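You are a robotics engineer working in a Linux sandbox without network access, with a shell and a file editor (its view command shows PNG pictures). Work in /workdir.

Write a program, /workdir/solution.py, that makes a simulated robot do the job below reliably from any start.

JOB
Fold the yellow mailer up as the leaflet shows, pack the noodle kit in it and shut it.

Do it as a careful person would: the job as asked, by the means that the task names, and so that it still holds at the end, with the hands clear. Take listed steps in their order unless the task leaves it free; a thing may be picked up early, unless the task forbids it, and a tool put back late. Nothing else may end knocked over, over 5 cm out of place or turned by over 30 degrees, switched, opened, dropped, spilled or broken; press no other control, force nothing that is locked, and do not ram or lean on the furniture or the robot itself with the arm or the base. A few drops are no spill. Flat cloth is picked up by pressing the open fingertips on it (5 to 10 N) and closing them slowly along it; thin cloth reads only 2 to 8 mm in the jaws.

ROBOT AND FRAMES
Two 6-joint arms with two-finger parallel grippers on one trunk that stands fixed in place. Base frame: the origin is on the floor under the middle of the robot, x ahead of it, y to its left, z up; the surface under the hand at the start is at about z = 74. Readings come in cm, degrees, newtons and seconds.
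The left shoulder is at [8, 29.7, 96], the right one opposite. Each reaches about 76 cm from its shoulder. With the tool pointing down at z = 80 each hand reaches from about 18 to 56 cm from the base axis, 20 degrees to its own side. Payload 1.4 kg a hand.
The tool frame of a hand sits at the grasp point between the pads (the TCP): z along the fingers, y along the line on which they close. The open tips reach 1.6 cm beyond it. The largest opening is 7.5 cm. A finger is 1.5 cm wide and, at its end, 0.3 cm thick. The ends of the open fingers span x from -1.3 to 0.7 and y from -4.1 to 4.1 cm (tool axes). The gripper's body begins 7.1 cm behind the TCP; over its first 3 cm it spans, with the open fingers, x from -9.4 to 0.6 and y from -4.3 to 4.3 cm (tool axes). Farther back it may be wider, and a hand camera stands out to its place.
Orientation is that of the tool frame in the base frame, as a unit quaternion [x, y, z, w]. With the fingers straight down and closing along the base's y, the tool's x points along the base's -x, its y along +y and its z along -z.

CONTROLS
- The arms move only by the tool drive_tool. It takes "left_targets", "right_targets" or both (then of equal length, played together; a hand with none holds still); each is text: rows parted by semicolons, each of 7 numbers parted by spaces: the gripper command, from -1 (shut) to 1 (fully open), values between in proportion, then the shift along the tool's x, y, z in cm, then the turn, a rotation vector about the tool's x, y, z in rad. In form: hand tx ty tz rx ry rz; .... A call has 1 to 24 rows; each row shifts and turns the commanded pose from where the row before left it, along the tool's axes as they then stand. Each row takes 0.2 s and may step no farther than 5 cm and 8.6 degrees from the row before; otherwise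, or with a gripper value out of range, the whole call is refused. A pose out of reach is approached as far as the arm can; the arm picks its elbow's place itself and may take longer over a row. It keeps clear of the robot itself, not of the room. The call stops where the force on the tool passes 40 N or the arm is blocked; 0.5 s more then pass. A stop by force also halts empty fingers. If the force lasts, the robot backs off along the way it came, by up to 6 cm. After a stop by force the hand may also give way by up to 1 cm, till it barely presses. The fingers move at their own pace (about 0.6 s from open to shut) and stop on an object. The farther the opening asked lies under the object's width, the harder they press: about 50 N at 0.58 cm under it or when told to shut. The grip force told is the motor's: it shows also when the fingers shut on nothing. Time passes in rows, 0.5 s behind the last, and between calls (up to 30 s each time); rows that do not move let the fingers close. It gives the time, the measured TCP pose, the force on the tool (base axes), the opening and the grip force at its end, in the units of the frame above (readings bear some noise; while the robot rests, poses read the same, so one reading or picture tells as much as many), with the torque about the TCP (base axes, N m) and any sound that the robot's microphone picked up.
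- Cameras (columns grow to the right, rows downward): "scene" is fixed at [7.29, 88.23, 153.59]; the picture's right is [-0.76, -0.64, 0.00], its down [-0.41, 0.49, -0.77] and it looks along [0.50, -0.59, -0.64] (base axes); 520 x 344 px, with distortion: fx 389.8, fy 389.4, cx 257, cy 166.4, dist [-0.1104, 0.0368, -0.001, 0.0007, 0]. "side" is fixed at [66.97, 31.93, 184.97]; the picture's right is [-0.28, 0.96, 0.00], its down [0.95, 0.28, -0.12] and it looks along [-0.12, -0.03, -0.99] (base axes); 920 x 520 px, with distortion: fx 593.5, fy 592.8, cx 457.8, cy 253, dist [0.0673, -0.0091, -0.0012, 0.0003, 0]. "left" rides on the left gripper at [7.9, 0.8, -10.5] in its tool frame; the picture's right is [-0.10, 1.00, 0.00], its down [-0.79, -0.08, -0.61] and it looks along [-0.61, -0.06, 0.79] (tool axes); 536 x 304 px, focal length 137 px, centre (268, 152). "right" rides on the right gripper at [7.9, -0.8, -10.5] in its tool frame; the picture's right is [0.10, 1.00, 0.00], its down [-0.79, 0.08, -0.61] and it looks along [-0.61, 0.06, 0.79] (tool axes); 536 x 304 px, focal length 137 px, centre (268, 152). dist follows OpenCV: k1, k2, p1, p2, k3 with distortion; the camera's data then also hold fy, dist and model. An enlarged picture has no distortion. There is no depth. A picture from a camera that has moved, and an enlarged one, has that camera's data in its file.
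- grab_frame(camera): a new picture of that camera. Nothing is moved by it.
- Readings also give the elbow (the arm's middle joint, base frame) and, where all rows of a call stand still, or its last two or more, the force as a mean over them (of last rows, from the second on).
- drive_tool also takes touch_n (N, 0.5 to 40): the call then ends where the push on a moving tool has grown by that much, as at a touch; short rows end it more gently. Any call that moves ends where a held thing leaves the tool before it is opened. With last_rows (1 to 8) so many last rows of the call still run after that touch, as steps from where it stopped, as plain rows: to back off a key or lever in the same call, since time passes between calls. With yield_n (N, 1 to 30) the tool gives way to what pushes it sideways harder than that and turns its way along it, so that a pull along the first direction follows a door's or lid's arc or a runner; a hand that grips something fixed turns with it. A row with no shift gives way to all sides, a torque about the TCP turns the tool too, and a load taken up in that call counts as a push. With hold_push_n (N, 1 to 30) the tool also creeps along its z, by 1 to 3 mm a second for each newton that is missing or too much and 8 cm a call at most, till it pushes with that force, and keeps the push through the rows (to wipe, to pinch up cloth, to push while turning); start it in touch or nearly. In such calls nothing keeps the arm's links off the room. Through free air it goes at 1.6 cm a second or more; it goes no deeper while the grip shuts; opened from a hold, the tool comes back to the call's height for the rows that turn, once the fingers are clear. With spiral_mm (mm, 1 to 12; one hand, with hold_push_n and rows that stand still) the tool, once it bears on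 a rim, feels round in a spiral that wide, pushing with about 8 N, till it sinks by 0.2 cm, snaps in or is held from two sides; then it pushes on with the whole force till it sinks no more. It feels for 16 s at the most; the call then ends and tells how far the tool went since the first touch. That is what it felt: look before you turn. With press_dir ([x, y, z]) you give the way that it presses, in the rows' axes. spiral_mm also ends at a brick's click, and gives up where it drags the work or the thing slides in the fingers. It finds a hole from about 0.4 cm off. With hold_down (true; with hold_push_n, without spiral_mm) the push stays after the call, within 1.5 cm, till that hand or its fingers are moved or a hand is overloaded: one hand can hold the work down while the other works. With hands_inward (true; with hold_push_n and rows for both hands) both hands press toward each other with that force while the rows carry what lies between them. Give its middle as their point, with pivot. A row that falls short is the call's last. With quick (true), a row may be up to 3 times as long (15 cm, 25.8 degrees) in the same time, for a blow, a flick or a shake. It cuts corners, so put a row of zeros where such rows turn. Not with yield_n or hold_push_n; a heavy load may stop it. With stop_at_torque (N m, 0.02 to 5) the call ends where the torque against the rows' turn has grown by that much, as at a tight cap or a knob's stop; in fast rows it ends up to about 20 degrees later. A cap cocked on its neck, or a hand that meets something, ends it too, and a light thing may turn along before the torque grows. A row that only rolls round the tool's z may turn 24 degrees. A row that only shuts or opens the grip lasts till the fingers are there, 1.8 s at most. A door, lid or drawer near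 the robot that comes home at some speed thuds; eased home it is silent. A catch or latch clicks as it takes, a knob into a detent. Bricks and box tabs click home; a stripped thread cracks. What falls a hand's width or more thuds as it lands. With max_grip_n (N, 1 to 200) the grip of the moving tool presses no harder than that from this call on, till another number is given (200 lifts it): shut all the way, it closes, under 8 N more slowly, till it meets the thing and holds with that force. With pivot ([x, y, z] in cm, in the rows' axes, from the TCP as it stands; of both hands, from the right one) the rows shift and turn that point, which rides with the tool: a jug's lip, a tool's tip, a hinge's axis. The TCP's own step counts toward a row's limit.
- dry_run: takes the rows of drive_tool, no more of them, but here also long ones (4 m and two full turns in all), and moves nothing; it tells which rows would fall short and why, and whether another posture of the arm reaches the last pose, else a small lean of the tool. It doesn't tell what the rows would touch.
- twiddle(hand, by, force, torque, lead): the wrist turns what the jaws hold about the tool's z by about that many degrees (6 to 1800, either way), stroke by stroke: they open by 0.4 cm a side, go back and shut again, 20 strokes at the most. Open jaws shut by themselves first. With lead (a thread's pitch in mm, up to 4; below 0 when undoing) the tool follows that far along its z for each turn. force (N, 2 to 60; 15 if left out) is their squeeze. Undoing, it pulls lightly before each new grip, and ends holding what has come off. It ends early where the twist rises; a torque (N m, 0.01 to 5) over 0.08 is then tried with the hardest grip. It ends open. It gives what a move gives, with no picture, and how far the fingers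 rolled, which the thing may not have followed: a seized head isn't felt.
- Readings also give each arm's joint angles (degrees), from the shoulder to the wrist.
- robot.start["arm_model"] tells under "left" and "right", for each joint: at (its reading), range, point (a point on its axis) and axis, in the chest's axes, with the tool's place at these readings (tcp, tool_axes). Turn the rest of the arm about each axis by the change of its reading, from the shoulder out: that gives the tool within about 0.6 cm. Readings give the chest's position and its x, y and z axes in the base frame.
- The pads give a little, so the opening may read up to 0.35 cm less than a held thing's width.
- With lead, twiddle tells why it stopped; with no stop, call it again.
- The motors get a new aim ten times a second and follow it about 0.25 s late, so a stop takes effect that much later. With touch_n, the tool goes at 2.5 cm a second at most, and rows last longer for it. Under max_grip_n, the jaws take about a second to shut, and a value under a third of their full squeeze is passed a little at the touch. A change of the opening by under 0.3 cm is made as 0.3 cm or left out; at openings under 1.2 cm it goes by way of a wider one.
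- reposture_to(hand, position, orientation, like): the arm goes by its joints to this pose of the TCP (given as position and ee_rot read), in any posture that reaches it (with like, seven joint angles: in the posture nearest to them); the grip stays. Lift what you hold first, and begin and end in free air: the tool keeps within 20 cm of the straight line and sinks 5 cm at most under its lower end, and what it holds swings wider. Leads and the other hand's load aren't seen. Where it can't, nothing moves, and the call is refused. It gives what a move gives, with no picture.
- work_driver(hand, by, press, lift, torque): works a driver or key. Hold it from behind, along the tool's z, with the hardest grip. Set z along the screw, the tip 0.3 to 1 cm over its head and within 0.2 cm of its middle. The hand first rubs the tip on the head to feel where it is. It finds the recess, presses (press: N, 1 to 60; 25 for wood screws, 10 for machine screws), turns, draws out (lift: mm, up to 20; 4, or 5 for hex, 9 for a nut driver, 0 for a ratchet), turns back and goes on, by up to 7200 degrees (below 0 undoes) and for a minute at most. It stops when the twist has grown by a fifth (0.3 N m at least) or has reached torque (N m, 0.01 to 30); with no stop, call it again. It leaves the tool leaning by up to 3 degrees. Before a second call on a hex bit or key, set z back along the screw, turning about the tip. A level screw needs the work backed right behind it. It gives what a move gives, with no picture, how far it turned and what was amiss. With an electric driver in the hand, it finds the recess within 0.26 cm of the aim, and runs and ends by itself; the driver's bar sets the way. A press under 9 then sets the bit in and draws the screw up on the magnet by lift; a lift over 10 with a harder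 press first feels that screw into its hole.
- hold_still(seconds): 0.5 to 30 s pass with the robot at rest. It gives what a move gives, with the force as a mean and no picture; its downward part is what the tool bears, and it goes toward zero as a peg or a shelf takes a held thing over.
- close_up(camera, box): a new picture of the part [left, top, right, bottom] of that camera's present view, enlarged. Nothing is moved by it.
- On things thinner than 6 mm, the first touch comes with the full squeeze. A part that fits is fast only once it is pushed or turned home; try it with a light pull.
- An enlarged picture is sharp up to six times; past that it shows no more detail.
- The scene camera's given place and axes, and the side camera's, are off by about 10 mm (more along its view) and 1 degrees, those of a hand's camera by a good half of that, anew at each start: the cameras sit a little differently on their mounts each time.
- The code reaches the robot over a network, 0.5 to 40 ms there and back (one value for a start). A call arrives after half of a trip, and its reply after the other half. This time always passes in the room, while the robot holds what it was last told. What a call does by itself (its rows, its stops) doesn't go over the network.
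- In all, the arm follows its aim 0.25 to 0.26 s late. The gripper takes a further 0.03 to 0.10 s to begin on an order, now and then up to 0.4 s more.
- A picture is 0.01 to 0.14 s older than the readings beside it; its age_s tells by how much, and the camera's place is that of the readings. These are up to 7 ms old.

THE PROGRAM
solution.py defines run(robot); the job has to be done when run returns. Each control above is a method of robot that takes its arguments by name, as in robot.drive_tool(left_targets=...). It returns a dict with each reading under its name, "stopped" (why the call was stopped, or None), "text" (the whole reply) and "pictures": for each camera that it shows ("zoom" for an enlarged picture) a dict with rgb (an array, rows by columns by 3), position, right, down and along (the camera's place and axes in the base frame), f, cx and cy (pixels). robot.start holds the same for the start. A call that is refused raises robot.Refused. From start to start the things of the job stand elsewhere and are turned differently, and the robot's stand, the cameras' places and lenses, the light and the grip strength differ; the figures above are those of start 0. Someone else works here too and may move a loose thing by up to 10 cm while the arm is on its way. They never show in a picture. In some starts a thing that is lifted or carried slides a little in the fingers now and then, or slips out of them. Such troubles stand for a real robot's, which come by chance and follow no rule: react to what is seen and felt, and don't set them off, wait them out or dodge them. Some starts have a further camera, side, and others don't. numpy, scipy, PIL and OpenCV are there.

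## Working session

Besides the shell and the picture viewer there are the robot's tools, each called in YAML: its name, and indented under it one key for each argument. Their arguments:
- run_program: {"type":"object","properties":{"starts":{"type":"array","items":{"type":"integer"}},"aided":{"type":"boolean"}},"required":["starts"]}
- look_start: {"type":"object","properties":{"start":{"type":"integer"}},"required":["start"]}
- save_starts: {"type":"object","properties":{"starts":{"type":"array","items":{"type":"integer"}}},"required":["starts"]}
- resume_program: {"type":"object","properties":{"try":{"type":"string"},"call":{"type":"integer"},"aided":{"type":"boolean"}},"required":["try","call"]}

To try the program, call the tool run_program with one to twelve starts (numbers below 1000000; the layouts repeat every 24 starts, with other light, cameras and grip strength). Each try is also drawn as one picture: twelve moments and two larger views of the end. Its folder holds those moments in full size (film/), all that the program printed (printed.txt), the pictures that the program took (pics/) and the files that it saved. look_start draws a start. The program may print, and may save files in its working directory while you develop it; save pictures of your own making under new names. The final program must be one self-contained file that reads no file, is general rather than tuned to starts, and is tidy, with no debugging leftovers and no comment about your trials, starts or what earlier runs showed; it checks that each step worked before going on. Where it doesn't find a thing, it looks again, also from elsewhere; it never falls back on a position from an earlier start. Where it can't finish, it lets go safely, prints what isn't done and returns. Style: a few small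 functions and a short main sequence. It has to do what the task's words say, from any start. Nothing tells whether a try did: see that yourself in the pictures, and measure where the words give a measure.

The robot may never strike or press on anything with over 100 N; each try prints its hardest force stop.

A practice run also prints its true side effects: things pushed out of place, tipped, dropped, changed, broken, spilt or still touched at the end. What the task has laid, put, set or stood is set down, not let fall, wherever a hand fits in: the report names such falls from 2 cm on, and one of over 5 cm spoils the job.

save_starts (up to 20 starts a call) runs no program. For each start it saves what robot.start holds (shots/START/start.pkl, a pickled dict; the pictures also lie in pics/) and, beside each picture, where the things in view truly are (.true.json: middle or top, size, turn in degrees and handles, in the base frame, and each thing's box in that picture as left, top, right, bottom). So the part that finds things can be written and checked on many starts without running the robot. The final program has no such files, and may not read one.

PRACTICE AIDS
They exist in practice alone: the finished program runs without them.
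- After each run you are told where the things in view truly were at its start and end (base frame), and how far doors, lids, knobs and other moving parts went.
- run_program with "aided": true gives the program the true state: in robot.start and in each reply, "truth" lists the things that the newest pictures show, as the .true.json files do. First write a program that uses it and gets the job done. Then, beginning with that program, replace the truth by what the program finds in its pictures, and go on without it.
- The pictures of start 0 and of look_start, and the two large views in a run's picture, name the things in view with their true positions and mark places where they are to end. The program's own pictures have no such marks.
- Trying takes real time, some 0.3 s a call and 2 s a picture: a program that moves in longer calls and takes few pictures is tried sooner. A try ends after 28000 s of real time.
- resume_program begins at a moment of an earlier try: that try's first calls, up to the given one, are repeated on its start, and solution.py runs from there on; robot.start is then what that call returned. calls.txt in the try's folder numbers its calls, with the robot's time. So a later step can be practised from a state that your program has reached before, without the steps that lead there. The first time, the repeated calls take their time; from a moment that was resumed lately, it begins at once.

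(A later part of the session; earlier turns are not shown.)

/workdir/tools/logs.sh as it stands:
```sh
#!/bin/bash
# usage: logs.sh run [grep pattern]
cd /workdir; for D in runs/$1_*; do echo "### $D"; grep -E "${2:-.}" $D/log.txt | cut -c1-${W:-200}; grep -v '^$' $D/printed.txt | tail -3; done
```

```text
truly, at the end (base frame, cm): yellow mailer middle [42.0, 6.8, 74.1], turned 15.0 degrees; noodle kit middle [66.5, -25.0, 75.9], turned 5.0 degrees; yellow mailer inside top [41.9, 7.2, 74.2], turned 15.0 degrees; yellow mailer tuck flap middle [39.6, 15.9, 95.9], turned to -0.2 degrees (shut 90.0, open 0.0); yellow mailer right lid wing middle [51.6, 17.9, 86.9], turned to 0.3 degrees (shut 90.0, open 0.0); yellow mailer lid middle [39.9, 14.8, 86.7], turned to 0.6 degrees (shut 90.0, open 0.0); yellow mailer right back ear middle [52.8, 17.5, 76.9], turned to -11.6 degrees (shut 90.0, open 0.0); yellow mailer back wall middle [40.2, 13.6, 77.2], turned to 82.3 degrees (shut 90.0, open 0.0); yellow mailer left lid wing middle [28.2, 11.6, 86.9], turned to 0.2 degrees (shut 90.0, open 0.0); yellow mailer right outer wall middle [55.2, 10.3, 74.1], turned to 0.2 degrees (shut 90.0, open 0.0); yellow mailer right wall top middle [58.5, 11.2, 74.1], turned to 0.0 degrees (shut 90.0, open 0.0); yellow mailer left back ear middle [27.3, 10.7, 76.9], turned to -11.7 degrees (shut 90.0, open 0.0); yellow mailer right inner wall middle [61.6, 12.0, 74.1], turned to -0.1 degrees (shut 90.0, open 0.0); yellow mailer front wall middle [44.0, -0.7, 77.0], turned to 68.3 degrees (shut 90.0, open 0.0); yellow mailer right front ear middle [56.9, 2.8, 76.8], turned to 0.2 degrees (shut 90.0, open 0.0); yellow mailer left front ear middle [31.1, -4.1, 76.8], turned to 0.0 degrees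 (shut 90.0, open 0.0)
truly, parts that move: yellow mailer front wall turns from 90 (shut) to 0 (open) degrees: 0 at the start, 0 to 116.2 on the way, 68.3 at the end; yellow mailer left front ear turns from 90 (shut) to 0 (open) degrees: -0 at the start, -0 to 0.1 on the way, 0 at the end; yellow mailer left outer wall turns from 90 (shut) to 0 (open) degrees: 0 at the start, 0 to 0.4 on the way, 0 at the end; yellow mailer left wall top turns from 90 (shut) to 0 (open) degrees: 0 at the start, -0.1 to 0 on the way, -0.1 at the end; yellow mailer right front ear turns from 90 (shut) to 0 (open) degrees: -0 at the start, -0 to 0.3 on the way, 0.2 at the end; yellow mailer back wall turns from 90 (shut) to 0 (open) degrees: -0 at the start, -0 to 148.4 on the way, 82.3 at the end; yellow mailer right outer wall turns from 90 (shut) to 0 (open) degrees: 0 at the start, 0 to 0.5 on the way, 0.2 at the end; yellow mailer left inner wall turns from 90 (shut) to 0 (open) degrees: 0 at the start, -0.1 to 0 on the way, -0.1 at the end
The job is not finished; not folded: front.

start 19: the program ran to its end; ended at 1215 s after 652 calls; force stops 0; side effects: none; picture: runs/145_start19/film.png
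truly, at the start (base frame, cm): yellow mailer middle [42.7, 20.5, 74.1], turned -60.0 degrees; noodle kit middle [64.4, -8.4, 75.9], turned 161.0 degrees; yellow mailer inside top [43.0, 20.7, 74.2], turned -60.0 degrees; yellow mailer left front ear middle [27.8, 27.4, 74.1], turned to -0.0 degrees (shut 90.0, open 0.0); yellow mailer left outer wall middle [35.9, 32.5, 74.1], turned to 0.0 degrees (shut 90.0, open 0.0); yellow mailer front wall middle [34.3, 15.8, 74.1], turned to 0.0 degrees (shut 90.0, open 0.0); yellow mailer left wall top middle [34.3, 35.4, 74.1], turned to 0.0 degrees (shut 90.0, open 0.0); yellow mailer left inner wall middle [32.6, 38.2, 74.1], turned to 0.0 degrees (shut 90.0, open 0.0); yellow mailer left back ear middle [44.4, 36.8, 74.1], turned to 0.0 degrees (shut 90.0, open 0.0); yellow mailer back wall middle [51.1, 25.3, 74.1], turned to -0.0 degrees (shut 90.0, open 0.0); yellow mailer right front ear middle [40.9, 4.3, 74.1], turned to -0.0 degrees (shut 90.0, open 0.0); yellow mailer right outer wall middle [49.4, 8.6, 74.1], turned to 0.0 degrees (shut 90.0, open 0.0); yellow mailer left lid wing middle [53.7, 40.7, 74.1], turned to 0.0 degrees (shut 90.0, open 0.0); yellow mailer right wall top middle [51.1, 5.7, 74.1], turned to 0.0 degrees (shut 90.0, open 0.0); yellow mailer lid middle [59.5, 30.1, 74.1], turned to 0.0 degrees (shut 90.0, open 0.0); yellow mailer right back ear middle [57.5, 13.7, 74.1], turned to 0.0 degrees (shut 90.0, open 0.0)
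truly, at the end (base frame, cm): yellow mailer middle [42.9, -0.2, 74.1], turned -92.0 degrees; noodle kit middle [42.4, -0.2, 76.1], turned -93.0 degrees; yellow mailer inside top [43.3, -0.2, 74.2], turned -92.0 degrees; yellow mailer right wall top middle [42.5, -10.5, 80.3], turned to 87.6 degrees (shut 90.0, open 0.0); yellow mailer left wall top middle [43.3, 10.2, 80.3], turned to 87.4 degrees (shut 90.0, open 0.0); yellow mailer right outer wall middle [42.5, -10.8, 77.2], turned to 89.6 degrees (shut 90.0, open 0.0); yellow mailer left outer wall middle [43.3, 10.4, 77.2], turned to 89.6 degrees (shut 90.0, open 0.0); yellow mailer right lid wing middle [42.4, -9.9, 77.7], turned to 89.6 degrees (shut 90.0, open 0.0); yellow mailer left lid wing middle [43.2, 9.6, 77.7], turned to 89.1 degrees (shut 90.0, open 0.0); yellow mailer left inner wall middle [43.3, 9.9, 77.3], turned to 91.9 degrees (shut 90.0, open 0.0); yellow mailer lid middle [43.0, -0.2, 80.1], turned to 91.5 degrees (shut 90.0, open 0.0); yellow mailer back wall middle [49.5, -0.4, 77.2], turned to 90.3 degrees (shut 90.0, open 0.0); yellow mailer tuck flap middle [36.5, 0.1, 77.1], turned to 88.1 degrees (shut 90.0, open 0.0); yellow mailer front wall middle [36.3, 0.1, 77.2], turned to 89.4 degrees (shut 90.0, open 0.0)
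truly, parts that move: yellow mailer left front ear turns from 90 (shut) to 0 (open) degrees: -0 at the start, -0 to 151.9 on the way, 89.6 at the end; yellow mailer left outer wall turns from 90 (shut) to 0 (open) degrees: 0 at the start, 0 to 90.4 on the way, 89.6 at the end; yellow mailer front wall turns from 90 (shut) to 0 (open) degrees: 0 at the start, 0 to 118.6 on the way, 89.4 at the end; yellow mailer left wall top turns from 90 (shut) to 0 (open) degrees: 0 at the start, -0.3 to 102 on the way, 87.4 at the end; yellow mailer left inner wall turns from 90 (shut) to 0 (open) degrees: 0 at the start, -0.4 to 110.2 on the way, 91.9 at the end; yellow mailer left back ear turns from 90 (shut) to 0 (open) degrees: 0 at the start, -27.7 to 155.1 on the way, 89.6 at the end; yellow mailer back wall turns from 90 (shut) to 0 (open) degrees: -0 at the start, -0 to 149.7 on the way, 90.3 at the end; yellow mailer right front ear turns from 90 (shut) to 0 (open) degrees: -0 at the start, -0 to 152.4 on the way, 89.6 at the end
The noodle kit is packed and the mailer is shut.

start 5: the program ran to its end; ended at 1120 s after 593 calls; force stops 0; side effects: none; picture: runs/145_start5/film.png
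truly, at the start (base frame, cm): yellow mailer middle [47.0, 17.9, 74.1], turned -79.0 degrees; noodle kit middle [55.2, -10.6, 76.0], turned 151.0 degrees; yellow mailer inside top [47.4, 18.0, 74.2], turned -79.0 degrees; yellow mailer left front ear middle [35.0, 29.1, 74.1], turned to -0.0 degrees (shut 90.0, open 0.0); yellow mailer front wall middle [37.5, 16.0, 74.1], turned to 0.0 degrees (shut 90.0, open 0.0); yellow mailer left outer wall middle [44.3, 31.4, 74.1], turned to 0.0 degrees (shut 90.0, open 0.0); yellow mailer left wall top middle [43.6, 34.6, 74.1], turned to 0.0 degrees (shut 90.0, open 0.0); yellow mailer left inner wall middle [43.0, 37.9, 74.1], turned to 0.0 degrees (shut 90.0, open 0.0); yellow mailer right front ear middle [40.3, 3.0, 74.1], turned to -0.0 degrees (shut 90.0, open 0.0); yellow mailer left back ear middle [53.7, 32.9, 74.1], turned to 0.0 degrees (shut 90.0, open 0.0); yellow mailer back wall middle [56.5, 19.9, 74.1], turned to -0.0 degrees (shut 90.0, open 0.0); yellow mailer right outer wall middle [49.7, 4.5, 74.1], turned to 0.0 degrees (shut 90.0, open 0.0); yellow mailer right wall top middle [50.4, 1.3, 74.1], turned to -0.0 degrees (shut 90.0, open 0.0); yellow mailer right back ear middle [59.0, 6.8, 74.1], turned to 0.0 degrees (shut 90.0, open 0.0); yellow mailer right inner wall middle [51.0, -2.0, 74.1], turned to -0.0 degrees (shut 90.0, open 0.0); yellow mailer left lid wing middle [63.7, 33.7, 74.1], turned to 0.0 degrees (shut 90.0, open 0.0)
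truly, at the end (base frame, cm): yellow mailer middle [43.5, -0.4, 74.1], turned -93.0 degrees; noodle kit middle [43.0, -0.4, 76.1], turned -92.0 degrees; yellow mailer right wall top middle [43.0, -10.8, 80.3], turned to 87.9 degrees (shut 90.0, open 0.0); yellow mailer left wall top middle [44.0, 10.0, 80.3], turned to 87.9 degrees (shut 90.0, open 0.0); yellow mailer right outer wall middle [43.0, -11.0, 77.2], turned to 89.6 degrees (shut 90.0, open 0.0); yellow mailer right lid wing middle [43.0, -10.2, 77.7], turned to 89.1 degrees (shut 90.0, open 0.0); yellow mailer left outer wall middle [44.0, 10.2, 77.2], turned to 89.6 degrees (shut 90.0, open 0.0); yellow mailer left lid wing middle [43.8, 9.4, 77.7], turned to 89.1 degrees (shut 90.0, open 0.0); yellow mailer lid middle [43.6, -0.4, 80.1], turned to 91.5 degrees (shut 90.0, open 0.0); yellow mailer back wall middle [50.1, -0.7, 77.2], turned to 90.3 degrees (shut 90.0, open 0.0); yellow mailer tuck flap middle [37.1, -0.1, 77.1], turned to 88.1 degrees (shut 90.0, open 0.0); yellow mailer front wall middle [36.9, -0.1, 77.2], turned to 89.4 degrees (shut 90.0, open 0.0)
truly, parts that move: yellow mailer left front ear turns from 90 (shut) to 0 (open) degrees: -0 at the start, -1.8 to 151.8 on the way, 89.6 at the end; yellow mailer front wall turns from 90 (shut) to 0 (open) degrees: 0 at the start, 0 to 138.2 on the way, 89.4 at the end; yellow mailer left outer wall turns from 90 (shut) to 0 (open) degrees: 0 at the start, 0 to 91 on the way, 89.6 at the end; yellow mailer left wall top turns from 90 (shut) to 0 (open) degrees: 0 at the start, -0.1 to 88.5 on the way, 87.9 at the end; yellow mailer left inner wall turns from 90 (shut) to 0 (open) degrees: 0 at the start, -1.2 to 109.5 on the way,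 91.4 at the end; yellow mailer right front ear turns from 90 (shut) to 0 (open) degrees: -0 at the start, -1.8 to 151 on the way, 89.6 at the end; yellow mailer left back ear turns from 90 (shut) to 0 (open) degrees: 0 at the start, -23.8 to 151.1 on the way, 89.6 at the end; yellow mailer back wall turns from 90 (shut) to 0 (open) degrees: -0 at the start, -0 to 147.7 on the way, 90.3 at the end
The noodle kit is packed and the mailer is shut.

start 24: the program ran to its end; ended at 1300 s after 717 calls; force stops 0; side effects: none; picture: runs/145_start24/film.png
truly, at the start (base frame, cm): yellow mailer middle [39.9, 20.8, 74.1], turned -85.0 degrees; noodle kit middle [71.5, -6.4, 75.9], turned 150.0 degrees; yellow mailer inside top [40.2, 20.8, 74.2], turned -85.0 degrees; yellow mailer left front ear middle [29.2, 33.3, 74.1], turned to -0.0 degrees (shut 90.0, open 0.0); yellow mailer front wall middle [30.2, 20.0, 74.1], turned to 0.0 degrees (shut 90.0, open 0.0); yellow mailer left outer wall middle [38.7, 34.4, 74.1], turned to 0.0 degrees (shut 90.0, open 0.0); yellow mailer left wall top middle [38.5, 37.7, 74.1], turned to 0.0 degrees (shut 90.0, open 0.0); yellow mailer left inner wall middle [38.2, 41.0, 74.1], turned to 0.0 degrees (shut 90.0, open 0.0); yellow mailer left back ear middle [48.3, 34.8, 74.1], turned to 0.0 degrees (shut 90.0, open 0.0); yellow mailer back wall middle [49.5, 21.6, 74.1], turned to -0.0 degrees (shut 90.0, open 0.0); yellow mailer right front ear middle [31.4, 6.7, 74.1], turned to -0.0 degrees (shut 90.0, open 0.0); yellow mailer right outer wall middle [41.0, 7.1, 74.1], turned to 0.0 degrees (shut 90.0, open 0.0); yellow mailer right wall top middle [41.2, 3.8, 74.1], turned to 0.0 degrees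 (shut 90.0, open 0.0); yellow mailer right back ear middle [50.5, 8.3, 74.1], turned to 0.0 degrees (shut 90.0, open 0.0); yellow mailer left lid wing middle [58.3, 34.4, 74.1], turned to 0.0 degrees (shut 90.0, open 0.0); yellow mailer lid middle [59.1, 22.4, 74.1], turned to 0.0 degrees (shut 90.0, open 0.0)
truly, at the end (base frame, cm): yellow mailer middle [43.5, 0.3, 74.1], turned -92.0 degrees; noodle kit middle [43.0, -0.1, 76.1], turned -90.0 degrees; yellow mailer inside top [43.9, 0.3, 74.2], turned -92.0 degrees; yellow mailer left wall top middle [43.9, 10.6, 80.3], turned to 87.6 degrees (shut 90.0, open 0.0); yellow mailer right wall top middle [43.2, -10.1, 80.3], turned to 87.4 degrees (shut 90.0, open 0.0); yellow mailer left outer wall middle [43.9, 10.9, 77.2], turned to 89.6 degrees (shut 90.0, open 0.0); yellow mailer left lid wing middle [43.8, 10.0, 77.7], turned to 90.7 degrees (shut 90.0, open 0.0); yellow mailer right outer wall middle [43.2, -10.3, 77.2], turned to 89.6 degrees (shut 90.0, open 0.0); yellow mailer right lid wing middle [43.1, -9.4, 77.7], turned to 90.7 degrees (shut 90.0, open 0.0); yellow mailer lid middle [43.6, 0.3, 80.1], turned to 91.4 degrees (shut 90.0, open 0.0); yellow mailer back wall middle [50.1, 0.0, 77.2], turned to 90.4 degrees (shut 90.0, open 0.0); yellow mailer tuck flap middle [37.2, 0.5, 77.1], turned to 88.1 degrees (shut 90.0, open 0.0); yellow mailer front wall middle [36.9, 0.5, 77.2], turned to 89.4 degrees (shut 90.0, open 0.0)
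truly, parts that move: yellow mailer left front ear turns from 90 (shut) to 0 (open) degrees: -0 at the start, -0.1 to 150.8 on the way, 89.6 at the end; yellow mailer front wall turns from 90 (shut) to 0 (open) degrees: 0 at the start, 0 to 136.1 on the way, 89.4 at the end; yellow mailer left outer wall turns from 90 (shut) to 0 (open) degrees: 0 at the start, 0 to 90.5 on the way, 89.6 at the end; yellow mailer left wall top turns from 90 (shut) to 0 (open) degrees: 0 at the start, 0 to 103.5 on the way, 87.6 at the end; yellow mailer left inner wall turns from 90 (shut) to 0 (open) degrees: 0 at the start, 0 to 109.6 on the way, 91.8 at the end; yellow mailer left back ear turns from 90 (shut) to 0 (open) degrees: 0 at the start, -26.5 to 156.2 on the way, 89.6 at the end; yellow mailer back wall turns from 90 (shut) to 0 (open) degrees: -0 at the start, -0 to 148.7 on the way, 90.4 at the end; yellow mailer right front ear turns from 90 (shut) to 0 (open) degrees: -0 at the start, -0 to 156.8 on the way, 89.6 at the end
The noodle kit is packed and the mailer is shut.

start 31: the program ran to its end; ended at 1116 s after 597 calls; force stops 0; side effects: kit flap is still touched; picture: runs/145_start31/film.png
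truly, at the start (base frame, cm): yellow mailer middle [45.9, 27.1, 74.1], turned -62.0 degrees; noodle kit middle [55.8, -16.2, 75.9], turned -62.0 degrees; yellow mailer inside top [46.2, 27.2, 74.2], turned -62.0 degrees; yellow mailer front wall middle [37.3, 22.5, 74.1], turned to 0.0 degrees (shut 90.0, open 0.0); yellow mailer left front ear middle [31.1, 34.3, 74.1], turned to -0.0 degrees (shut 90.0, open 0.0); yellow mailer left outer wall middle [39.4, 39.1, 74.1], turned to 0.0 degrees (shut 90.0, open 0.0); yellow mailer left wall top middle [37.8, 42.1, 74.1], turned to 0.0 degrees (shut 90.0, open 0.0); yellow mailer left inner wall middle [36.2, 45.0, 74.1], turned to 0.0 degrees (shut 90.0, open 0.0); yellow mailer right front ear middle [43.7, 10.8, 74.1], turned to -0.0 degrees (shut 90.0, open 0.0); yellow mailer right outer wall middle [52.3, 15.0, 74.1], turned to 0.0 degrees (shut 90.0, open 0.0); yellow mailer back wall middle [54.4, 31.7, 74.1], turned to -0.0 degrees (shut 90.0, open 0.0); yellow mailer left back ear middle [48.0, 43.3, 74.1], turned to 0.0 degrees (shut 90.0, open 0.0); yellow mailer right wall top middle [53.9, 12.1, 74.1], turned to 0.0 degrees (shut 90.0, open 0.0); yellow mailer right inner wall middle [55.5, 9.2, 74.1], turned to 0.0 degrees (shut 90.0, open 0.0); yellow mailer right back ear middle [60.6, 19.9, 74.1], turned to 0.0 degrees (shut 90.0, open 0.0); yellow mailer lid middle [62.8, 36.2, 74.1], turned to 0.0 degrees (shut 90.0, open 0.0)
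truly, at the end (base frame, cm): yellow mailer middle [58.0, 26.3, 77.3], turned 98.0 degrees; noodle kit middle [37.8, 27.4, 75.9], turned 20.0 degrees; yellow mailer inside top [57.6, 26.2, 77.2], turned 98.0 degrees; yellow mailer tuck flap middle [41.0, 23.8, 92.8], turned to -1.5 degrees (shut 90.0, open 0.0); yellow mailer lid middle [45.9, 24.5, 85.0], turned to -2.3 degrees (shut 90.0, open 0.0); yellow mailer left lid wing middle [47.4, 12.5, 85.1], turned to -3.2 degrees (shut 90.0, open 0.0); yellow mailer right lid wing middle [44.0, 36.5, 85.1], turned to -3.3 degrees (shut 90.0, open 0.0); yellow mailer back wall middle [50.8, 25.2, 76.8], turned to 90.1 degrees (shut 90.0, open 0.0); yellow mailer left wall top middle [56.5, 15.6, 82.7], turned to 87.5 degrees (shut 90.0, open 0.0); yellow mailer right wall top middle [53.5, 36.1, 82.7], turned to 87.9 degrees (shut 90.0, open 0.0); yellow mailer front wall middle [62.2, 26.9, 83.3], turned to 90.0 degrees (shut 90.0, open 0.0); yellow mailer left inner wall middle [57.9, 16.1, 80.1], turned to 91.8 degrees (shut 90.0, open 0.0); yellow mailer right inner wall middle [55.0, 36.1, 80.1], turned to 92.0 degrees (shut 90.0, open 0.0); yellow mailer left outer wall middle [58.0, 15.6, 80.0], turned to 89.6 degrees (shut 90.0, open 0.0); yellow mailer right outer wall middle [55.0, 36.6, 80.0], turned to 89.6 degrees (shut 90.0, open 0.0)
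truly, parts that move: yellow mailer front wall turns from 90 (shut) to 0 (open) degrees: 0 at the start, 0 to 137.3 on the way, 90 at the end; yellow mailer left front ear turns from 90 (shut) to 0 (open) degrees: -0 at the start, -0.5 to 155.4 on the way, 89.6 at the end; yellow mailer left outer wall turns from 90 (shut) to 0 (open) degrees: 0 at the start, -0.1 to 90.4 on the way, 89.6 at the end; yellow mailer left wall top turns from 90 (shut) to 0 (open) degrees: 0 at the start, -0.1 to 103.7 on the way, 87.5 at the end; yellow mailer left inner wall turns from 90 (shut) to 0 (open) degrees: 0 at the start, -0.1 to 108 on the way, 91.8 at the end; yellow mailer right front ear turns from 90 (shut) to 0 (open) degrees: -0 at the start, -0.5 to 152.9 on the way, 89.6 at the end; yellow mailer right outer wall turns from 90 (shut) to 0 (open) degrees: 0 at the start, 0 to 90.8 on the way, 89.6 at the end; yellow mailer back wall turns from 90 (shut) to 0 (open) degrees: -0 at the start, -0 to 148.1 on the way, 90.1 at the end
The job is not finished; a place is out of reach.
```

```bash
cd /workdir; W=170 tools/logs.sh 145 'trouble|TROUBLE|Traceback|Error|== shut|!#.*(leant|force|thud|blocked)'
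```

```text
### runs/145_start13
  !#70 stopped in row 5 (right hand): the force on the tool passed its limit at 43 N (the readings are from after the stop); the commanded pose is now the measured one
  trouble in the noodle kit is in the way a hand met something: stopped in row 5 (right hand): the force on the tool passed its limit at 43 N (the readings are from after
== shut @591 t=1134
The noodle kit is packed and the mailer is shut.
### runs/145_start14
  trouble in the noodle kit is in the way the noodle kit slipped out
  !#617  the right forearm leant on something, up to 11 N
  trouble in the noodle kit is not packed the noodle kit was not found
TROUBLE the mailer is not to be made out
The job is not finished; the mailer is not to be made out.
### runs/145_start15
== shut @636 t=1177
The noodle kit is packed and the mailer is shut.
### runs/145_start16
  trouble in the left side is not locked a hand got caught
== shut @641 t=1182
The noodle kit is packed and the mailer is shut.
### runs/145_start17
== shut @588 t=1116
The noodle kit is packed and the mailer is shut.
### runs/145_start18
TROUBLE not folded: front
The job is not finished; not folded: front.
### runs/145_start19
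== shut @652 t=1215
The noodle kit is packed and the mailer is shut.
### runs/145_start24
== shut @717 t=1300
The noodle kit is packed and the mailer is shut.
### runs/145_start31
  trouble in the right side is not locked a hand got caught
  trouble in the right side is not locked a hand got caught
  trouble in the noodle kit is not packed a place on the table is out of reach
TROUBLE a place is out of reach
The job is not finished; a place is out of reach.
### runs/145_start5
== shut @593 t=1120
The noodle kit is packed and the mailer is shut.
```

```bash
cd /workdir; echo '## 18'; awk '/== back/{p=1} p' runs/145_start18/log.txt | cut -c1-150 | head -24; echo '## front overfolds'; grep -hE 'over 1[0-9]+ tip.*\| r' runs/14[05]_start*/log.txt | sed -E 's/LFea=[-0-9]+ RFea=[-0-9]+//' | cut -c1-130
```

```text
## 18
== back @251 t=473
touch left 0.87
#260 under: M(41.2 1.5 -1 0) LBea=-12 RBea=-12 ba=87 li=1  | r(3.0 -11.9 1.2) lag(0.0 0.0 -0.0) F(0 -0 0)
#264 swept: fr=106  | r(3.1 -5.7 3.4) lag(-0.0 0.4 0.5) F(1 -3 -0)
#273 over 148 tip 142: M(41.3 2.4 2 0) fr=109  | r(3.2 -5.8 1.9) lag(-0.5 1.3 0.4) F(0 -9 6)
#280 LOOK 1.05 (41.3 2.3 362) err(-0.0 -0.1 -0.1) fr=66/64 LBea=-17/-12
touch left 0.83
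#289 under: M(41.6 2.9 2 0) ba=85 fr=63  | r(3.1 -11.8 1.3) lag(-0.0 -0.0 -0.1) F(0 -0 0)
#293 swept: fr=106  | r(3.2 -5.6 3.6) lag(-0.0 0.3 0.3) F(-1 -2 -0)
#305 over 154 tip 147: M(41.6 3.9 6 0) fr=110  | r(3.5 -5.8 1.6) lag(-0.7 1.3 0.3) F(-0 -9 7)
#312 LOOK 1.03 (41.6 3.9 366) err(-0.0 0.0 0.0)
touch left 0.89
#320 under: M(41.8 4.4 6 0) ba=83 fr=64  | r(3.0 -11.8 1.1) lag(0.2 0.1 0.1) F(1 1 1)
#324 swept: fr=108  | r(3.3 -5.5 3.5) lag(-0.1 0.3 0.4) F(1 -2 1)
#337 over 156 tip 147: M(41.8 5.3 10 0) fr=112  | r(3.6 -5.7 1.6) lag(-0.8 1.4 0.1) F(0 -10 7)
#344 LOOK 1.12 (41.7 5.3 370) err(0.0 0.0 -0.3)
touch left 0.75
#354 under: M(42.1 5.7 10 0) fr=65  | r(2.8 -11.7 1.1) lag(0.2 0.0 0.1) F(0 -0 -1)
#358 swept: fr=110  | r(3.0 -5.5 3.6) lag(0.1 0.4 0.3) F(-0 -1 0)
#373 over 160 tip 142: M(42.0 6.8 15 0) fr=116  | r(3.2 -4.9 2.6) lag(-0.6 0.7 -1.1) F(-4 -13 18)
#380 LOOK 1.16 (42.0 6.9 375) err(-0.0 0.1 0.1)
TROUBLE not folded: front
## front overfolds
#210 over 158 tip 152: M(42.1 2.4 14 0)  fr=141  | r(3.0 -4.3 2.2) lag(-0.5 -0.3 -0.6) F(0 -1 5) w0.02
#326 over 148 tip 142:  fr=143  | r(3.7 -3.7 2.4) lag(-0.1 0.5 -0.1) F(0 -4 4)
#298 over 158 tip 151: M(41.0 2.5 3 0) fr=133  | r(3.0 -4.7 2.3) lag(-0.7 -0.2 -0.7) F(0 -1 5)
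#229 over 156 tip 143: M(41.4 2.5 12 0) fr=116  | r(2.8 -4.9 2.7) lag(-0.4 0.2 -1.0) F(-3 -12 17)
#263 over 158 tip 152: M(41.4 4.0 16 0)  fr=139  | r(3.0 -3.9 2.2) lag(-0.3 -0.3 -0.6) F(0 -0 4)
#265 over 146 tip 143:  fr=144  | r(3.1 -3.5 2.3) lag(-0.1 0.6 0.1) F(-0 -4 4)
#246 over 146 tip 142:  fr=144  | r(3.4 -3.5 2.5) lag(-0.1 0.4 -0.1) F(-1 -4 5)
#255 over 144 tip 143: M(40.9 1.0 1 0)  fr=146  | r(3.2 -3.6 2.4) lag(-0.1 0.3 0.2) F(-0 -5 4)
#300 over 146 tip 141: M(40.3 1.5 3 0)  fr=140  | r(3.5 -3.7 2.8) lag(-0.4 -0.0 -0.4) F(0 -2 3)
#231 over 142 tip 142:  fr=142  | r(3.1 -3.6 2.6) lag(0.1 0.0 0.0) F(-0 -4 3)
#310 over 148 tip 142:  fr=143  | r(3.0 -3.4 2.6) lag(0.0 0.2 -0.3) F(-0 -3 3)
#280 over 148 tip 142:  fr=143  | r(3.3 -3.4 2.4) lag(-0.1 0.5 -0.1) F(-0 -4 4)
#243 over 146 tip 144:  fr=144  | r(3.4 -3.7 2.3) lag(-0.3 0.4 0.1) F(-0 -4 4)
#235 over 146 tip 143:  fr=144  | r(3.5 -3.8 2.3) lag(-0.3 0.5 0.1) F(-1 -4 5) w0.06
#273 over 148 tip 142: M(41.3 2.4 2 0) fr=109  | r(3.2 -5.8 1.9) lag(-0.5 1.3 0.4) F(0 -9 6)
#305 over 154 tip 147: M(41.6 3.9 6 0) fr=110  | r(3.5 -5.8 1.6) lag(-0.7 1.3 0.3) F(-0 -9 7)
#337 over 156 tip 147: M(41.8 5.3 10 0) fr=112  | r(3.6 -5.7 1.6) lag(-0.8 1.4 0.1) F(0 -10 7)
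#373 over 160 tip 142: M(42.0 6.8 15 0) fr=116  | r(3.2 -4.9 2.6) lag(-0.6 0.7 -1.1) F(-4 -13 18)
#264 over 160 tip 143: M(41.0 3.1 9 0) fr=119  | r(3.1 -4.9 3.0) lag(-0.5 0.1 -1.5) F(-5 -12 18)
#297 over 156 tip 143: M(41.0 4.2 12 0) ba=86 fr=113  | r(3.8 -5.8 1.7) lag(-0.8 1.6 0.0) F(-0 -10 7)
#362 over 146 tip 143: M(40.8 1.5 1 0) ba=86 fr=136  | r(3.2 -4.0 2.7) lag(-0.2 -0.1 -0.3) F(-0 -0 2) w0.08
#241 over 144 tip 143: fr=137  | r(3.2 -4.1 2.6) lag(-0.2 0.0 -0.1) F(-0 -1 2)
#244 over 152 tip 148: M(41.4 2.3 6 0)  fr=138  | r(3.2 -4.1 2.5) lag(-0.5 -0.3 -0.5) F(-0 -0 4)
```

```bash
cd /workdir; echo '## 14'; awk '/== calibrated/{p=1} /== aside/{p=0} p' runs/145_start14/log.txt | cut -c1-150;  awk '/== right side/{p=1} p' runs/145_start14/log.txt | cut -c1-150 | head -30; echo '## 13';  awk '/== calibrated/{p=1} /== aside/{p=0} p' runs/145_start13/log.txt | cut -c1-150
```

```text
## 14
== calibrated @58 t=116
#63 KIT [ 46.  -12.2  75.9] 128 fit [-0.5 -0.9  0.   0.  -4. ] score 4394/6051 err [1.7 1.2 0. ] 0 tilt 0
#66 kit gripped: M(46.1 30.4 -142 0)  | r(27.9 34.6 3.4) lag(-1.6 -1.0 -2.1) F(0 -7 29) w4.53
  trouble in the noodle kit is in the way the noodle kit slipped out
#72 KIT [ 68.4 -24.8  75.9] 152 fit [-0.5  0.6  0.   0.  -3.6] score 3036/3910 err [0.3 0.1 0. ] 0 tilt 0
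== right side @537 t=1019
#541 KIT [ 68.4 -24.7  75.9] 153 fit [-0.4  0.4  0.   0.  -3.1] score 3083/4020 err [0.3 0.2 0. ] 1 tilt 0
#553 drawn: M(40.2 0.5 -97 0)  | r(20.6 17.8 3.7) lag(0.9 -2.0 -1.7) F(-0 4 4)
#558 KIT [ 59.8 -25.   75.9] 157 fit [1.2 0.8 0.  0.  1.4] score 3193/4142 err [0.3 0.  0. ] 0 tilt 0
#561 kit gripped: M(39.9 0.6 -98 0) Rwi=-2  | r(22.2 23.2 1.1) lag(0.4 0.1 0.2) F(-0 0 2) w5.64
#564 LOOK 0.93 (39.9 0.7 -99) err(0.0 0.1 -0.6) LBea=82/90? RBea=94/90?
#566 KIT [ 40.8 -22.7  83.3] -89 fit [-0.2  0.  -0.1  0.7  0. ] score 5184/5625 err [ 0.1  0.1 -0.2] 1 tilt 4
#568 KIT [38.9  0.9 84.8] -98 fit [-0.  0.  0.  0.  0.] score 4418/5551 err [ 0.1  0.2 -0.1] 1 tilt 10
#570 kit over: M(38.8 8.4 -97 0)  | r(5.4 2.0 5.0) lag(1.9 -0.4 -2.1) F(2 -1 13) w5.67
kit [40.0, 2.6, 80.3] 78.00 30 seen local [5.61 1.9  0.  ] -5.00
#573 kit in: M(38.1 6.2 -94 0)  | r(5.4 1.3 13.0) lag(-0.2 0.4 -0.6) F(-0 -0 0) w7.47
kit [39.8, 2.3, 79.6] 80.00 25 seen local [3.77 1.97 0.  ] -6.00
#578 LOOK 1.03 (38.1 6.4 -94) err(-0.0 0.2 -0.3) LBea=82/90? RBea=94/90?
#580 KIT [38.6  2.7 79.3] -101 fit [  4.4   1.3   3.6 -25.3  -6.2] score 4573/4694 err [-1.2  0.4 -0.3] -1 tilt 25
#585 KIT [ 39.4 -23.1  75.9] 145 fit [15.7 -0.9  0.   0.   1.2] score 0/0 err [ -0.4 -25.4  -3.7] 65 tilt 25
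#587 KIT [41.   3.1 75.9] 95 fit [ 1.2 -1.6  0.   0.  11.2] score 6/3338 err [ 1.2  0.8 -3.7] 15 tilt 25
#591 KIT [ 12.3 -32.4  75.9] 132 fit [ 14.4   9.6   0.    0.  -12.1] score 0/0 err [-27.5 -34.7  -3.7] 52 tilt 25
#593 KIT [40.   2.9 75.9] 81 fit [ 0.9 -0.6  0.   0.  -3. ] score 659/2221 err [ 0.2  0.6 -3.7] 1 tilt 25
#597 KIT [ 33.  -20.4  75.9] 155 fit [20.4  3.8  0.   0.  23.2] score 0/0 err [ -6.8 -22.7  -3.7] 75 tilt 25
#599 KIT [41.2  3.1 75.9] 92 fit [ 1.2 -1.8  0.   0.   8.1] score 191/3115 err [ 1.4  0.8 -3.7] 12 tilt 25
#603 KIT [42.6  4.8 75.9] 94 fit [ 0.6 -2.4  0.   0.  -2.2] score 1035/2564 err [ 2.8  2.5 -3.7] 14 tilt 25
#607 KIT [41.7  4.1 75.9] 101 fit [-0.7 -1.3  0.   0.   4.8] score 1512/4489 err [ 2.5  0.8 -3.5] 18 tilt 23
#610 kit gripped: M(37.7 6.3 -93 17) ba=85 li=-6 tu=-10  | r(1.6 3.6 2.7) lag(0.4 0.5 -1.4) F(0 -1 9) w6.54
#615 KIT [44.3  4.2 75.9] 115 fit [-0.2 -1.8  0.   0.   7.2] score 2324/4225 err [ 2.3  1.4 -3.3] 14 tilt 23
  !#617  the right forearm leant on something, up to 11 N
#618 kit gripped: M(41.4 3.8 -72 27) li=-1 tu=24  | r(-0.3 4.2 3.5) lag(0.8 -1.3 -2.2) F(2 0 15) w6.78
  !#619  right hand out of reach, approached as far as the arm can: row 1 (row 1: the arm can't take that pose from this posture; short by 0.0 cm and 
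#625 KIT [ 24.  -13.3  75.9] 149 fit [ 3.8  3.8  0.   0.  -7.2] score 0/0 err [-14.7 -16.  -17.5] -30 tilt 39
#627 KIT [ 7.9 25.7 75.9] 147 fit [11.7  7.1  0.   0.  38.6] score -13/23 err [-30.8  23.  -17.5] -32 tilt 39
#631 KIT [ 19.7 -24.9  75.9] 139 fit [12.7 -0.8  0.   0.  -5.4] score 0/0 err [-21.2  -2.  -17.9] -5 tilt 40
## 13
== calibrated @59 t=116
#64 KIT [ 43.3 -21.6  75.9] 124 fit [1.9 0.8 0.  0.  3.9] score 4264/7487 err [0.3 0.  0. ] 0 tilt 0
#68 KIT [ 44.9 -20.5  75.9] 124 fit [ 0.8 -1.4  0.   0.   3.9] score 2768/4757 err [1.9 1.1 0. ] 0 tilt 0
  !#70 stopped in row 5 (right hand): the force on the tool passed its limit at 43 N (the readings are from after the stop); the commanded pose is now
  trouble in the noodle kit is in the way a hand met something: stopped in row 5 (right hand): the force on the tool passed its limit at 43 N (the rea
#76 KIT [ 42.3 -23.   75.9] 125 fit [ 13.4  -2.7   0.    0.  -18.8] score 3452/4245 err [ 0.2 -0.   0. ] 0 tilt 0
#80 KIT [ 42.3 -23.1  75.9] 126 fit [0.7 0.6 0.  0.  5.5] score 2845/4966 err [ 0.2 -0.1  0. ] 1 tilt 0
#84 KIT [ 42.4 -23.   75.9] 125 fit [0.3 1.  0.  0.  4.8] score 3798/7527 err [ 0.3 -0.   0. ] 0 tilt 0
#88 KIT [ 42.3 -23.2  75.9] 125 fit [0.6 0.8 0.  0.  5.1] score 2823/4972 err [ 0.2 -0.2  0. ] 0 tilt 0
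#91 kit gripped: M(43.5 24.5 21 0)  | r(-18.4 -43.6 1.1) lag(0.2 -0.5 0.2) F(-0 2 2) w5.62
#97 KIT [ 67.  -24.8  75.9] 5 fit [-0.  -0.5  0.   0.   5.3] score 2800/4161 err [ 0.3 -0.1  0. ] 0 tilt 0
```

```bash
cd /workdir; echo '## 31'; awk '/== left side/{p=1} p' runs/145_start31/log.txt | grep -v 'down [01]' | cut -c1-170 | head -48; echo '## 16';  awk '/== right up/{p=1} /== left side/{p=0} p' runs/145_start16/log.txt | cut -c1-170 | head -12
```

```text
## 31
== left side @427 t=811
#433 LOOK 1.01 (42.0 0.3 -90) err(0.1 0.2 -0.3)
#436 wing held: M(41.9 0.1 -90 0) li=2  | r(13.0 6.8 13.6) lag(0.1 -0.2 -0.1) F(-1 -2 0) w0.12
#438 wing back: M(41.9 0.1 -90 1) Rwi=-17  | r(12.9 7.5 13.8) lag(0.1 -0.1 -0.3) F(-0 -2 0) w0.12
#440 stood: M(41.9 0.1 -90 0) Rwi=-4  | r(17.3 7.5 17.7) lag(0.1 -0.2 -0.0) F(0 -1 -1) w4.02
#447 swept: Rsi=86  | r(11.2 -1.5 5.3) lag(0.1 -0.5 -0.1) F(1 1 -1)
  trouble in the right side is not locked a hand got caught
#456 LOOK 0.97 (42.2 1.2 -87) err(0.2 -0.0 0.4) Rli=-31/1 Rri=34/1 Rsi=45/46 Rwi=0/-4
#462 LOOK 1.00 (41.8 0.3 -89) err(0.0 0.1 -0.2) Rli=-31/1 Rri=33/1
#465 wing held: M(41.8 0.2 -89 0) Rsi=46 Rwi=-0  | r(13.3 7.0 13.7) lag(-0.1 -0.4 -0.2) F(-0 1 2) w0.15
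#467 wing back: Rwi=-17  | r(13.0 7.7 13.7) lag(-0.0 -0.3 -0.2) F(-0 -3 1) w0.15
#469 stood: Rwi=-5  | r(17.3 7.7 17.9) lag(0.1 -0.5 -0.2) F(-1 -3 1) w4.05
#476 swept: Rsi=86  | r(11.2 -1.6 4.9) lag(0.1 -0.4 0.2) F(2 1 -1)
  trouble in the right side is not locked a hand got caught
#484 LOOK 0.96 (42.0 0.4 -89) err(0.1 0.0 0.4) LBea=84/90? Rli=-30/1 Rri=40/1 Rwi=0/-5
#490 LOOK 1.01 (41.6 0.5 -89) err(0.0 0.2 0.5) LBea=83/90? Rli=-33/1 Rri=37/1 Rwi=0/-5
#493 wing held: M(41.6 0.3 -90 0) Rsi=48 Rwi=-1  | r(13.0 7.0 13.4) lag(0.1 -0.2 0.1) F(-1 0 0) w0.15
#495 wing back: M(41.6 0.3 -89 1) Rwi=-17  | r(12.9 7.5 13.5) lag(0.1 -0.2 -0.0) F(0 -3 0) w0.15
#497 stood: M(41.6 0.3 -89 0) Rwi=-5  | r(17.3 7.6 17.7) lag(0.1 -0.4 -0.1) F(-0 -2 -1) w4.05
#504 swept: Rsi=86  | r(11.1 -1.6 4.9) lag(0.2 -0.4 0.2) F(1 1 -0)
#513 shut: M(42.0 1.0 -87 0) RBea=90 Rli=108 Rri=73 Rsi=90  | r(10.4 -2.1 2.7) lag(0.4 -0.7 -0.2) F(-2 1 8) w0.60
  !#518  heard: click, click
#526 LOOK 0.96 (42.6 0.7 -89) err(0.0 -0.0 0.5) LBea=82/90? RBea=93/90 Rli=96/92 Rri=91/88 Rsi=91/90 Rwi=0/-5
== right side @526 t=982
#530 KIT [ 66.9 -25.1  75.9] 6 fit [-0.1 -0.8  0.   0.   5.5] score 3078/4461 err [0.2 0.1 0. ] 1 tilt 0
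#533 kit gripped: M(42.6 0.7 -89 0) li=-1  | r(26.3 24.2 1.1) lag(-0.0 -0.4 0.2) F(0 2 1) w5.70
#536 LOOK 0.97 (38.4 3.1 -113) err(0.2 -0.0 0.3) LBea=82/90? LFea=85/90? Rli=96/92 Rwi=0/-5
#538 KIT [ 42.4 -22.3  84. ] -89 fit [  0.6   0.    0.6 -16.    0. ] score 0/0 err [ 0.  -4.1  2.4] 0 tilt 26
#540 KIT [37.6  3.1 84.3] -115 fit [  0.6   0.    0.6 -16.    0. ] score 0/0 err [-1.9 -3.5  2.9] 1 tilt 30
#542 kit over: M(39.0 24.1 -143 0) Rwi=-3  | r(12.6 15.8 2.9) lag(0.5 -0.0 -0.1) F(2 -0 1) w5.61
kit [40.4, 8.1, 77.0] 67.00 10 seen local [ 8.51 13.62  0.  ] 30.00
#545 kit in: M(38.9 24.1 -144 0)  | r(12.1 16.2 12.1) lag(0.7 -0.1 0.1) F(0 -1 -1) w7.50
kit [40.5, 8.2, 75.9] 67.00 0 seen local [ 8.05 13.8   0.  ] 31.00
#550 LOOK 0.98 (39.0 24.2 -144) err(0.1 0.1 0.1) LBea=83/90? LFea=83/90?
  !slack #550 right 7/8 -19 [61. 76. 14. 91. 11. 25.] [38. 25. 87.]
#552 KIT [37.3 18.  68.3] -154 fit [  4.6   4.5  -7.6  11.4 -10.2] score 0/0 err [-3.2  9.8 -7.6] -41 tilt 0
#557 KIT [ 36.6 -23.1  75.9] 102 fit [ 18.    0.8   0.    0.  -41.9] score 0/0 err [ -3.9 -31.3   0. ] 35 tilt 0
#559 KIT [16.5 21.9 75.9] 2 fit [ -2.3   0.2   0.    0.  -10.2] score -11/19 err [-24.   13.7   0. ] -65 tilt 0
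#563 KIT [ 17.4 -28.3  75.9] 104 fit [ 10.4   6.9   0.    0.  -28.2] score 0/0 err [-23.1 -36.5   0. ] 37 tilt 0
#565 KIT [13.3 21.5 75.9] 48 fit [ -1.8   4.7   0.    0.  -23.6] score -31/53 err [-27.2  13.3   0. ] -19 tilt 0
#569 KIT [ 35.6 -23.5  75.9] 109 fit [ 15.2   2.9   0.    0.  -35.3] score 0/0 err [ -4.9 -31.7   0. ] 42 tilt 0
#571 KIT [16.6 22.8 75.9] 6 fit [-2.1  1.   0.   0.  -5.6] score -13/23 err [-23.9  14.6   0. ] -61 tilt 0
#575 KIT [39.1  9.  75.9] 67 fit [ 1.7  0.2  0.   0.  -4.7] score 2033/2712 err [-1.4  0.8  0. ] 0 tilt 0
#579 KIT [40.5  8.5 75.9] 67 fit [-0.5 -0.7  0.   0.  -4.8] score 3994/4654 err [-0.   0.3  0. ] 0 tilt 0
#582 kit gripped: M(39.4 24.8 -151 0) ba=90 li=2  | r(6.3 14.8 1.4) lag(0.6 -0.0 -0.1) F(0 0 1) w5.61
#585 LOOK 1.09 (37.5 27.0 -169) err(0.0 0.1 -0.9) LBea=83/90? LFea=83/90? Rli=96/92
#587 KIT [23.6 10.4 84.2] -142 fit [ 0.6  0.  -0.2  0.3  0. ] score 4584/5505 err [-0.6  0.3  0.1] -3 tilt 10
  !slack #587 right 0/1 -19 [65. 78. 14. 79. 24. 50.] [38. 28. 84.]
## 16
== right up @382 t=756
#388 LOOK 1.12 (42.2 -0.0 -91) err(-0.1 -0.1 -0.8) fr=90/90
#391 wing held: M(42.3 0.2 -90 0) Rsi=34 ba=88  | l(-12.7 7.0 13.5) lag(-0.3 -0.3 -0.0) F(-1 -0 0) w0.13
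#393 wing back: M(42.3 0.1 -90 1) Lwi=-15 li=2  | l(-12.6 7.6 13.8) lag(-0.3 -0.1 -0.2) F(0 0 -0) w0.13
#395 stood: M(42.4 0.1 -90 0) Lwi=-0 li=-0  | l(-17.0 7.6 17.8) lag(-0.4 -0.3 -0.2) F(0 -3 -0) w4.06
#402 swept: Lsi=86  | l(-11.2 -1.7 5.0) lag(-0.2 -0.3 0.2) F(-1 1 -1)
  trouble in the left side is not locked a hand got caught
#414 LOOK 1.01 (42.6 -2.9 -95) err(-0.0 -0.2 -0.2) ba=88/88? fr=88/87? Lli=80/2 Lri=-30/47 Lsi=51/49
#420 LOOK 1.19 (42.6 -0.2 -92) err(-0.1 -0.0 -0.7) Lli=80/1 Lri=-30/47 Lsi=53/49?
#423 wing held: M(42.7 -0.2 -91 0) Lri=47 Lsi=49  | l(-12.8 6.9 13.6) lag(-0.4 -0.2 -0.1) F(-1 -0 0) w0.13
  !slack #423 left 2/6 -1 [ -9.  59.  43.  89.  45. 105.] [50. 13. 88.]
#425 wing back: M(42.7 -0.2 -91 1) Lwi=-14 li=3  | l(-12.6 7.5 14.0) lag(-0.4 0.0 -0.4) F(0 1 1) w0.13
```

```bash
cd /workdir; ls runs/145_start13/pics | head -80 | tail -30 | tr '\n' ' '; echo; ls runs/145_start14/pics | head -70 | tail -16 | tr '\n' ' '; cat tools/mont.py; cat tools/lk.py
```

```text
062_right.json 062_right.png 064_right.json 064_right.png 068_right.json 068_right.png 070_right.json 070_right.png 073_right.json 073_right.png 075_right.json 075_right.png 079_right.json 079_right.png 082_right.json 082_right.png 084_right.json 084_right.png 087_right.json 087_right.png 094_right.json 094_right.png 097_right.json 097_right.png 099_right.json 099_right.png 102_right.json 102_right.png 104_right.json 104_right.png 
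066_right.json 066_right.png 068_right.json 068_right.png 071_right.json 071_right.png 073_right.json 073_right.png 077_right.json 077_right.png 080_right.json 080_right.png 084_side.json 084_side.png 089_right.json 089_right.png import sys
from PIL import Image, ImageDraw
def mont(files,out,cols,scale=1.0,label=True):
    ims=[Image.open(f).convert('RGB') for f in files]
    w=int(max(i.width for i in ims)*scale);h=int(max(i.height for i in ims)*scale)
    rows=(len(ims)+cols-1)//cols
    M=Image.new('RGB',(w*cols,h*rows))
    for k,i in enumerate(ims):
        i=i.resize((int(i.width*scale),int(i.height*scale)),Image.LANCZOS)
        if label: ImageDraw.Draw(i).text((3,3),'/'.join(files[k].split('/')[-3:]),fill=(0,255,0))
        M.paste(i,((k%cols)*w,(k//cols)*h))
    M.save(out)
if __name__=='__main__':
    mont(sys.argv[4:],sys.argv[1],int(sys.argv[2]),float(sys.argv[3]))
exec(open('/workdir/tools/vt.py').read())
def look(p):
    d=pickle.load(open('/workdir/runs/'+p,'rb'))
    d['V']=[View(n,pic,r,d['errors'][n]) for n,pic,r in d['views']];d['T']={n:v[0] for n,v in d['now'].items()}
    return d
def crop(view,faces,im,s,size=(520,340)):
    px=np.concatenate([view.pixels(f) for f in faces]);h,w=view.yellow.shape
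    lo=np.clip(px.min(0)-8,0,(w,h));hi=np.clip(px.max(0)+8,0,(w,h));c=(lo+hi)/2;k=max((hi-lo)/size)
    M=np.array([[1/k/s,0,size[0]/2-c[0]/k],[0,1/k/s,size[1]/2-c[1]/k]]);return cv2.warpAffine(im,M,size,flags=cv2.INTER_CUBIC)
```

```bash
cd /workdir; python3 tools/mont.py v/a.png 3 0.9 runs/145_start13/pics/{062,064,068,070}_right.png runs/145_start14/pics/{066,068}_right.png; ls runs/145_start14/pics | grep png | sed -n 28,36p | tr '\n' ' '; ls runs/145_start13/pics | grep png | sed -n 24,36p | tr '\n' ' '; grep -n -E '^(6[0-9]|53[0-9]) ' runs/145_start31/calls.txt | cut -c1-100 | tail -10; ls runs/145_start31/pics | grep png | tail -60 | head -24 | tr '\n' ' '
```

```text
066_right.png 068_right.png 071_right.png 073_right.png 077_right.png 080_right.png 084_side.png 089_right.png 091_right.png 057_right.png 059_right.png 062_right.png 064_right.png 068_right.png 070_right.png 073_right.png 075_right.png 079_right.png 082_right.png 084_right.png 087_right.png 094_right.png 530:530 994.7 s grab_frame
531:531 998.5 s drive_tool
532:532 1002.7 s drive_tool
533:533 1002.7 s grab_frame
534:534 1006.6 s drive_tool
535:535 1006.6 s grab_frame
536:536 1006.7 s grab_frame
537:537 1009.2 s drive_tool
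538:538 1009.2 s grab_frame
539:539 1012.9 s drive_tool
496_right.png 501_scene.png 502_right.png 505_side.png 507_side.png 509_side.png 516_side.png 522_scene.png 523_left.png 524_right.png 529_scene.png 530_right.png 533_side.png 535_side.png 537_side.png 544_side.png 553_right.png 557_right.png 559_right.png 565_scene.png 566_left.png 567_right.png 569_right.png 571_right.png 
```

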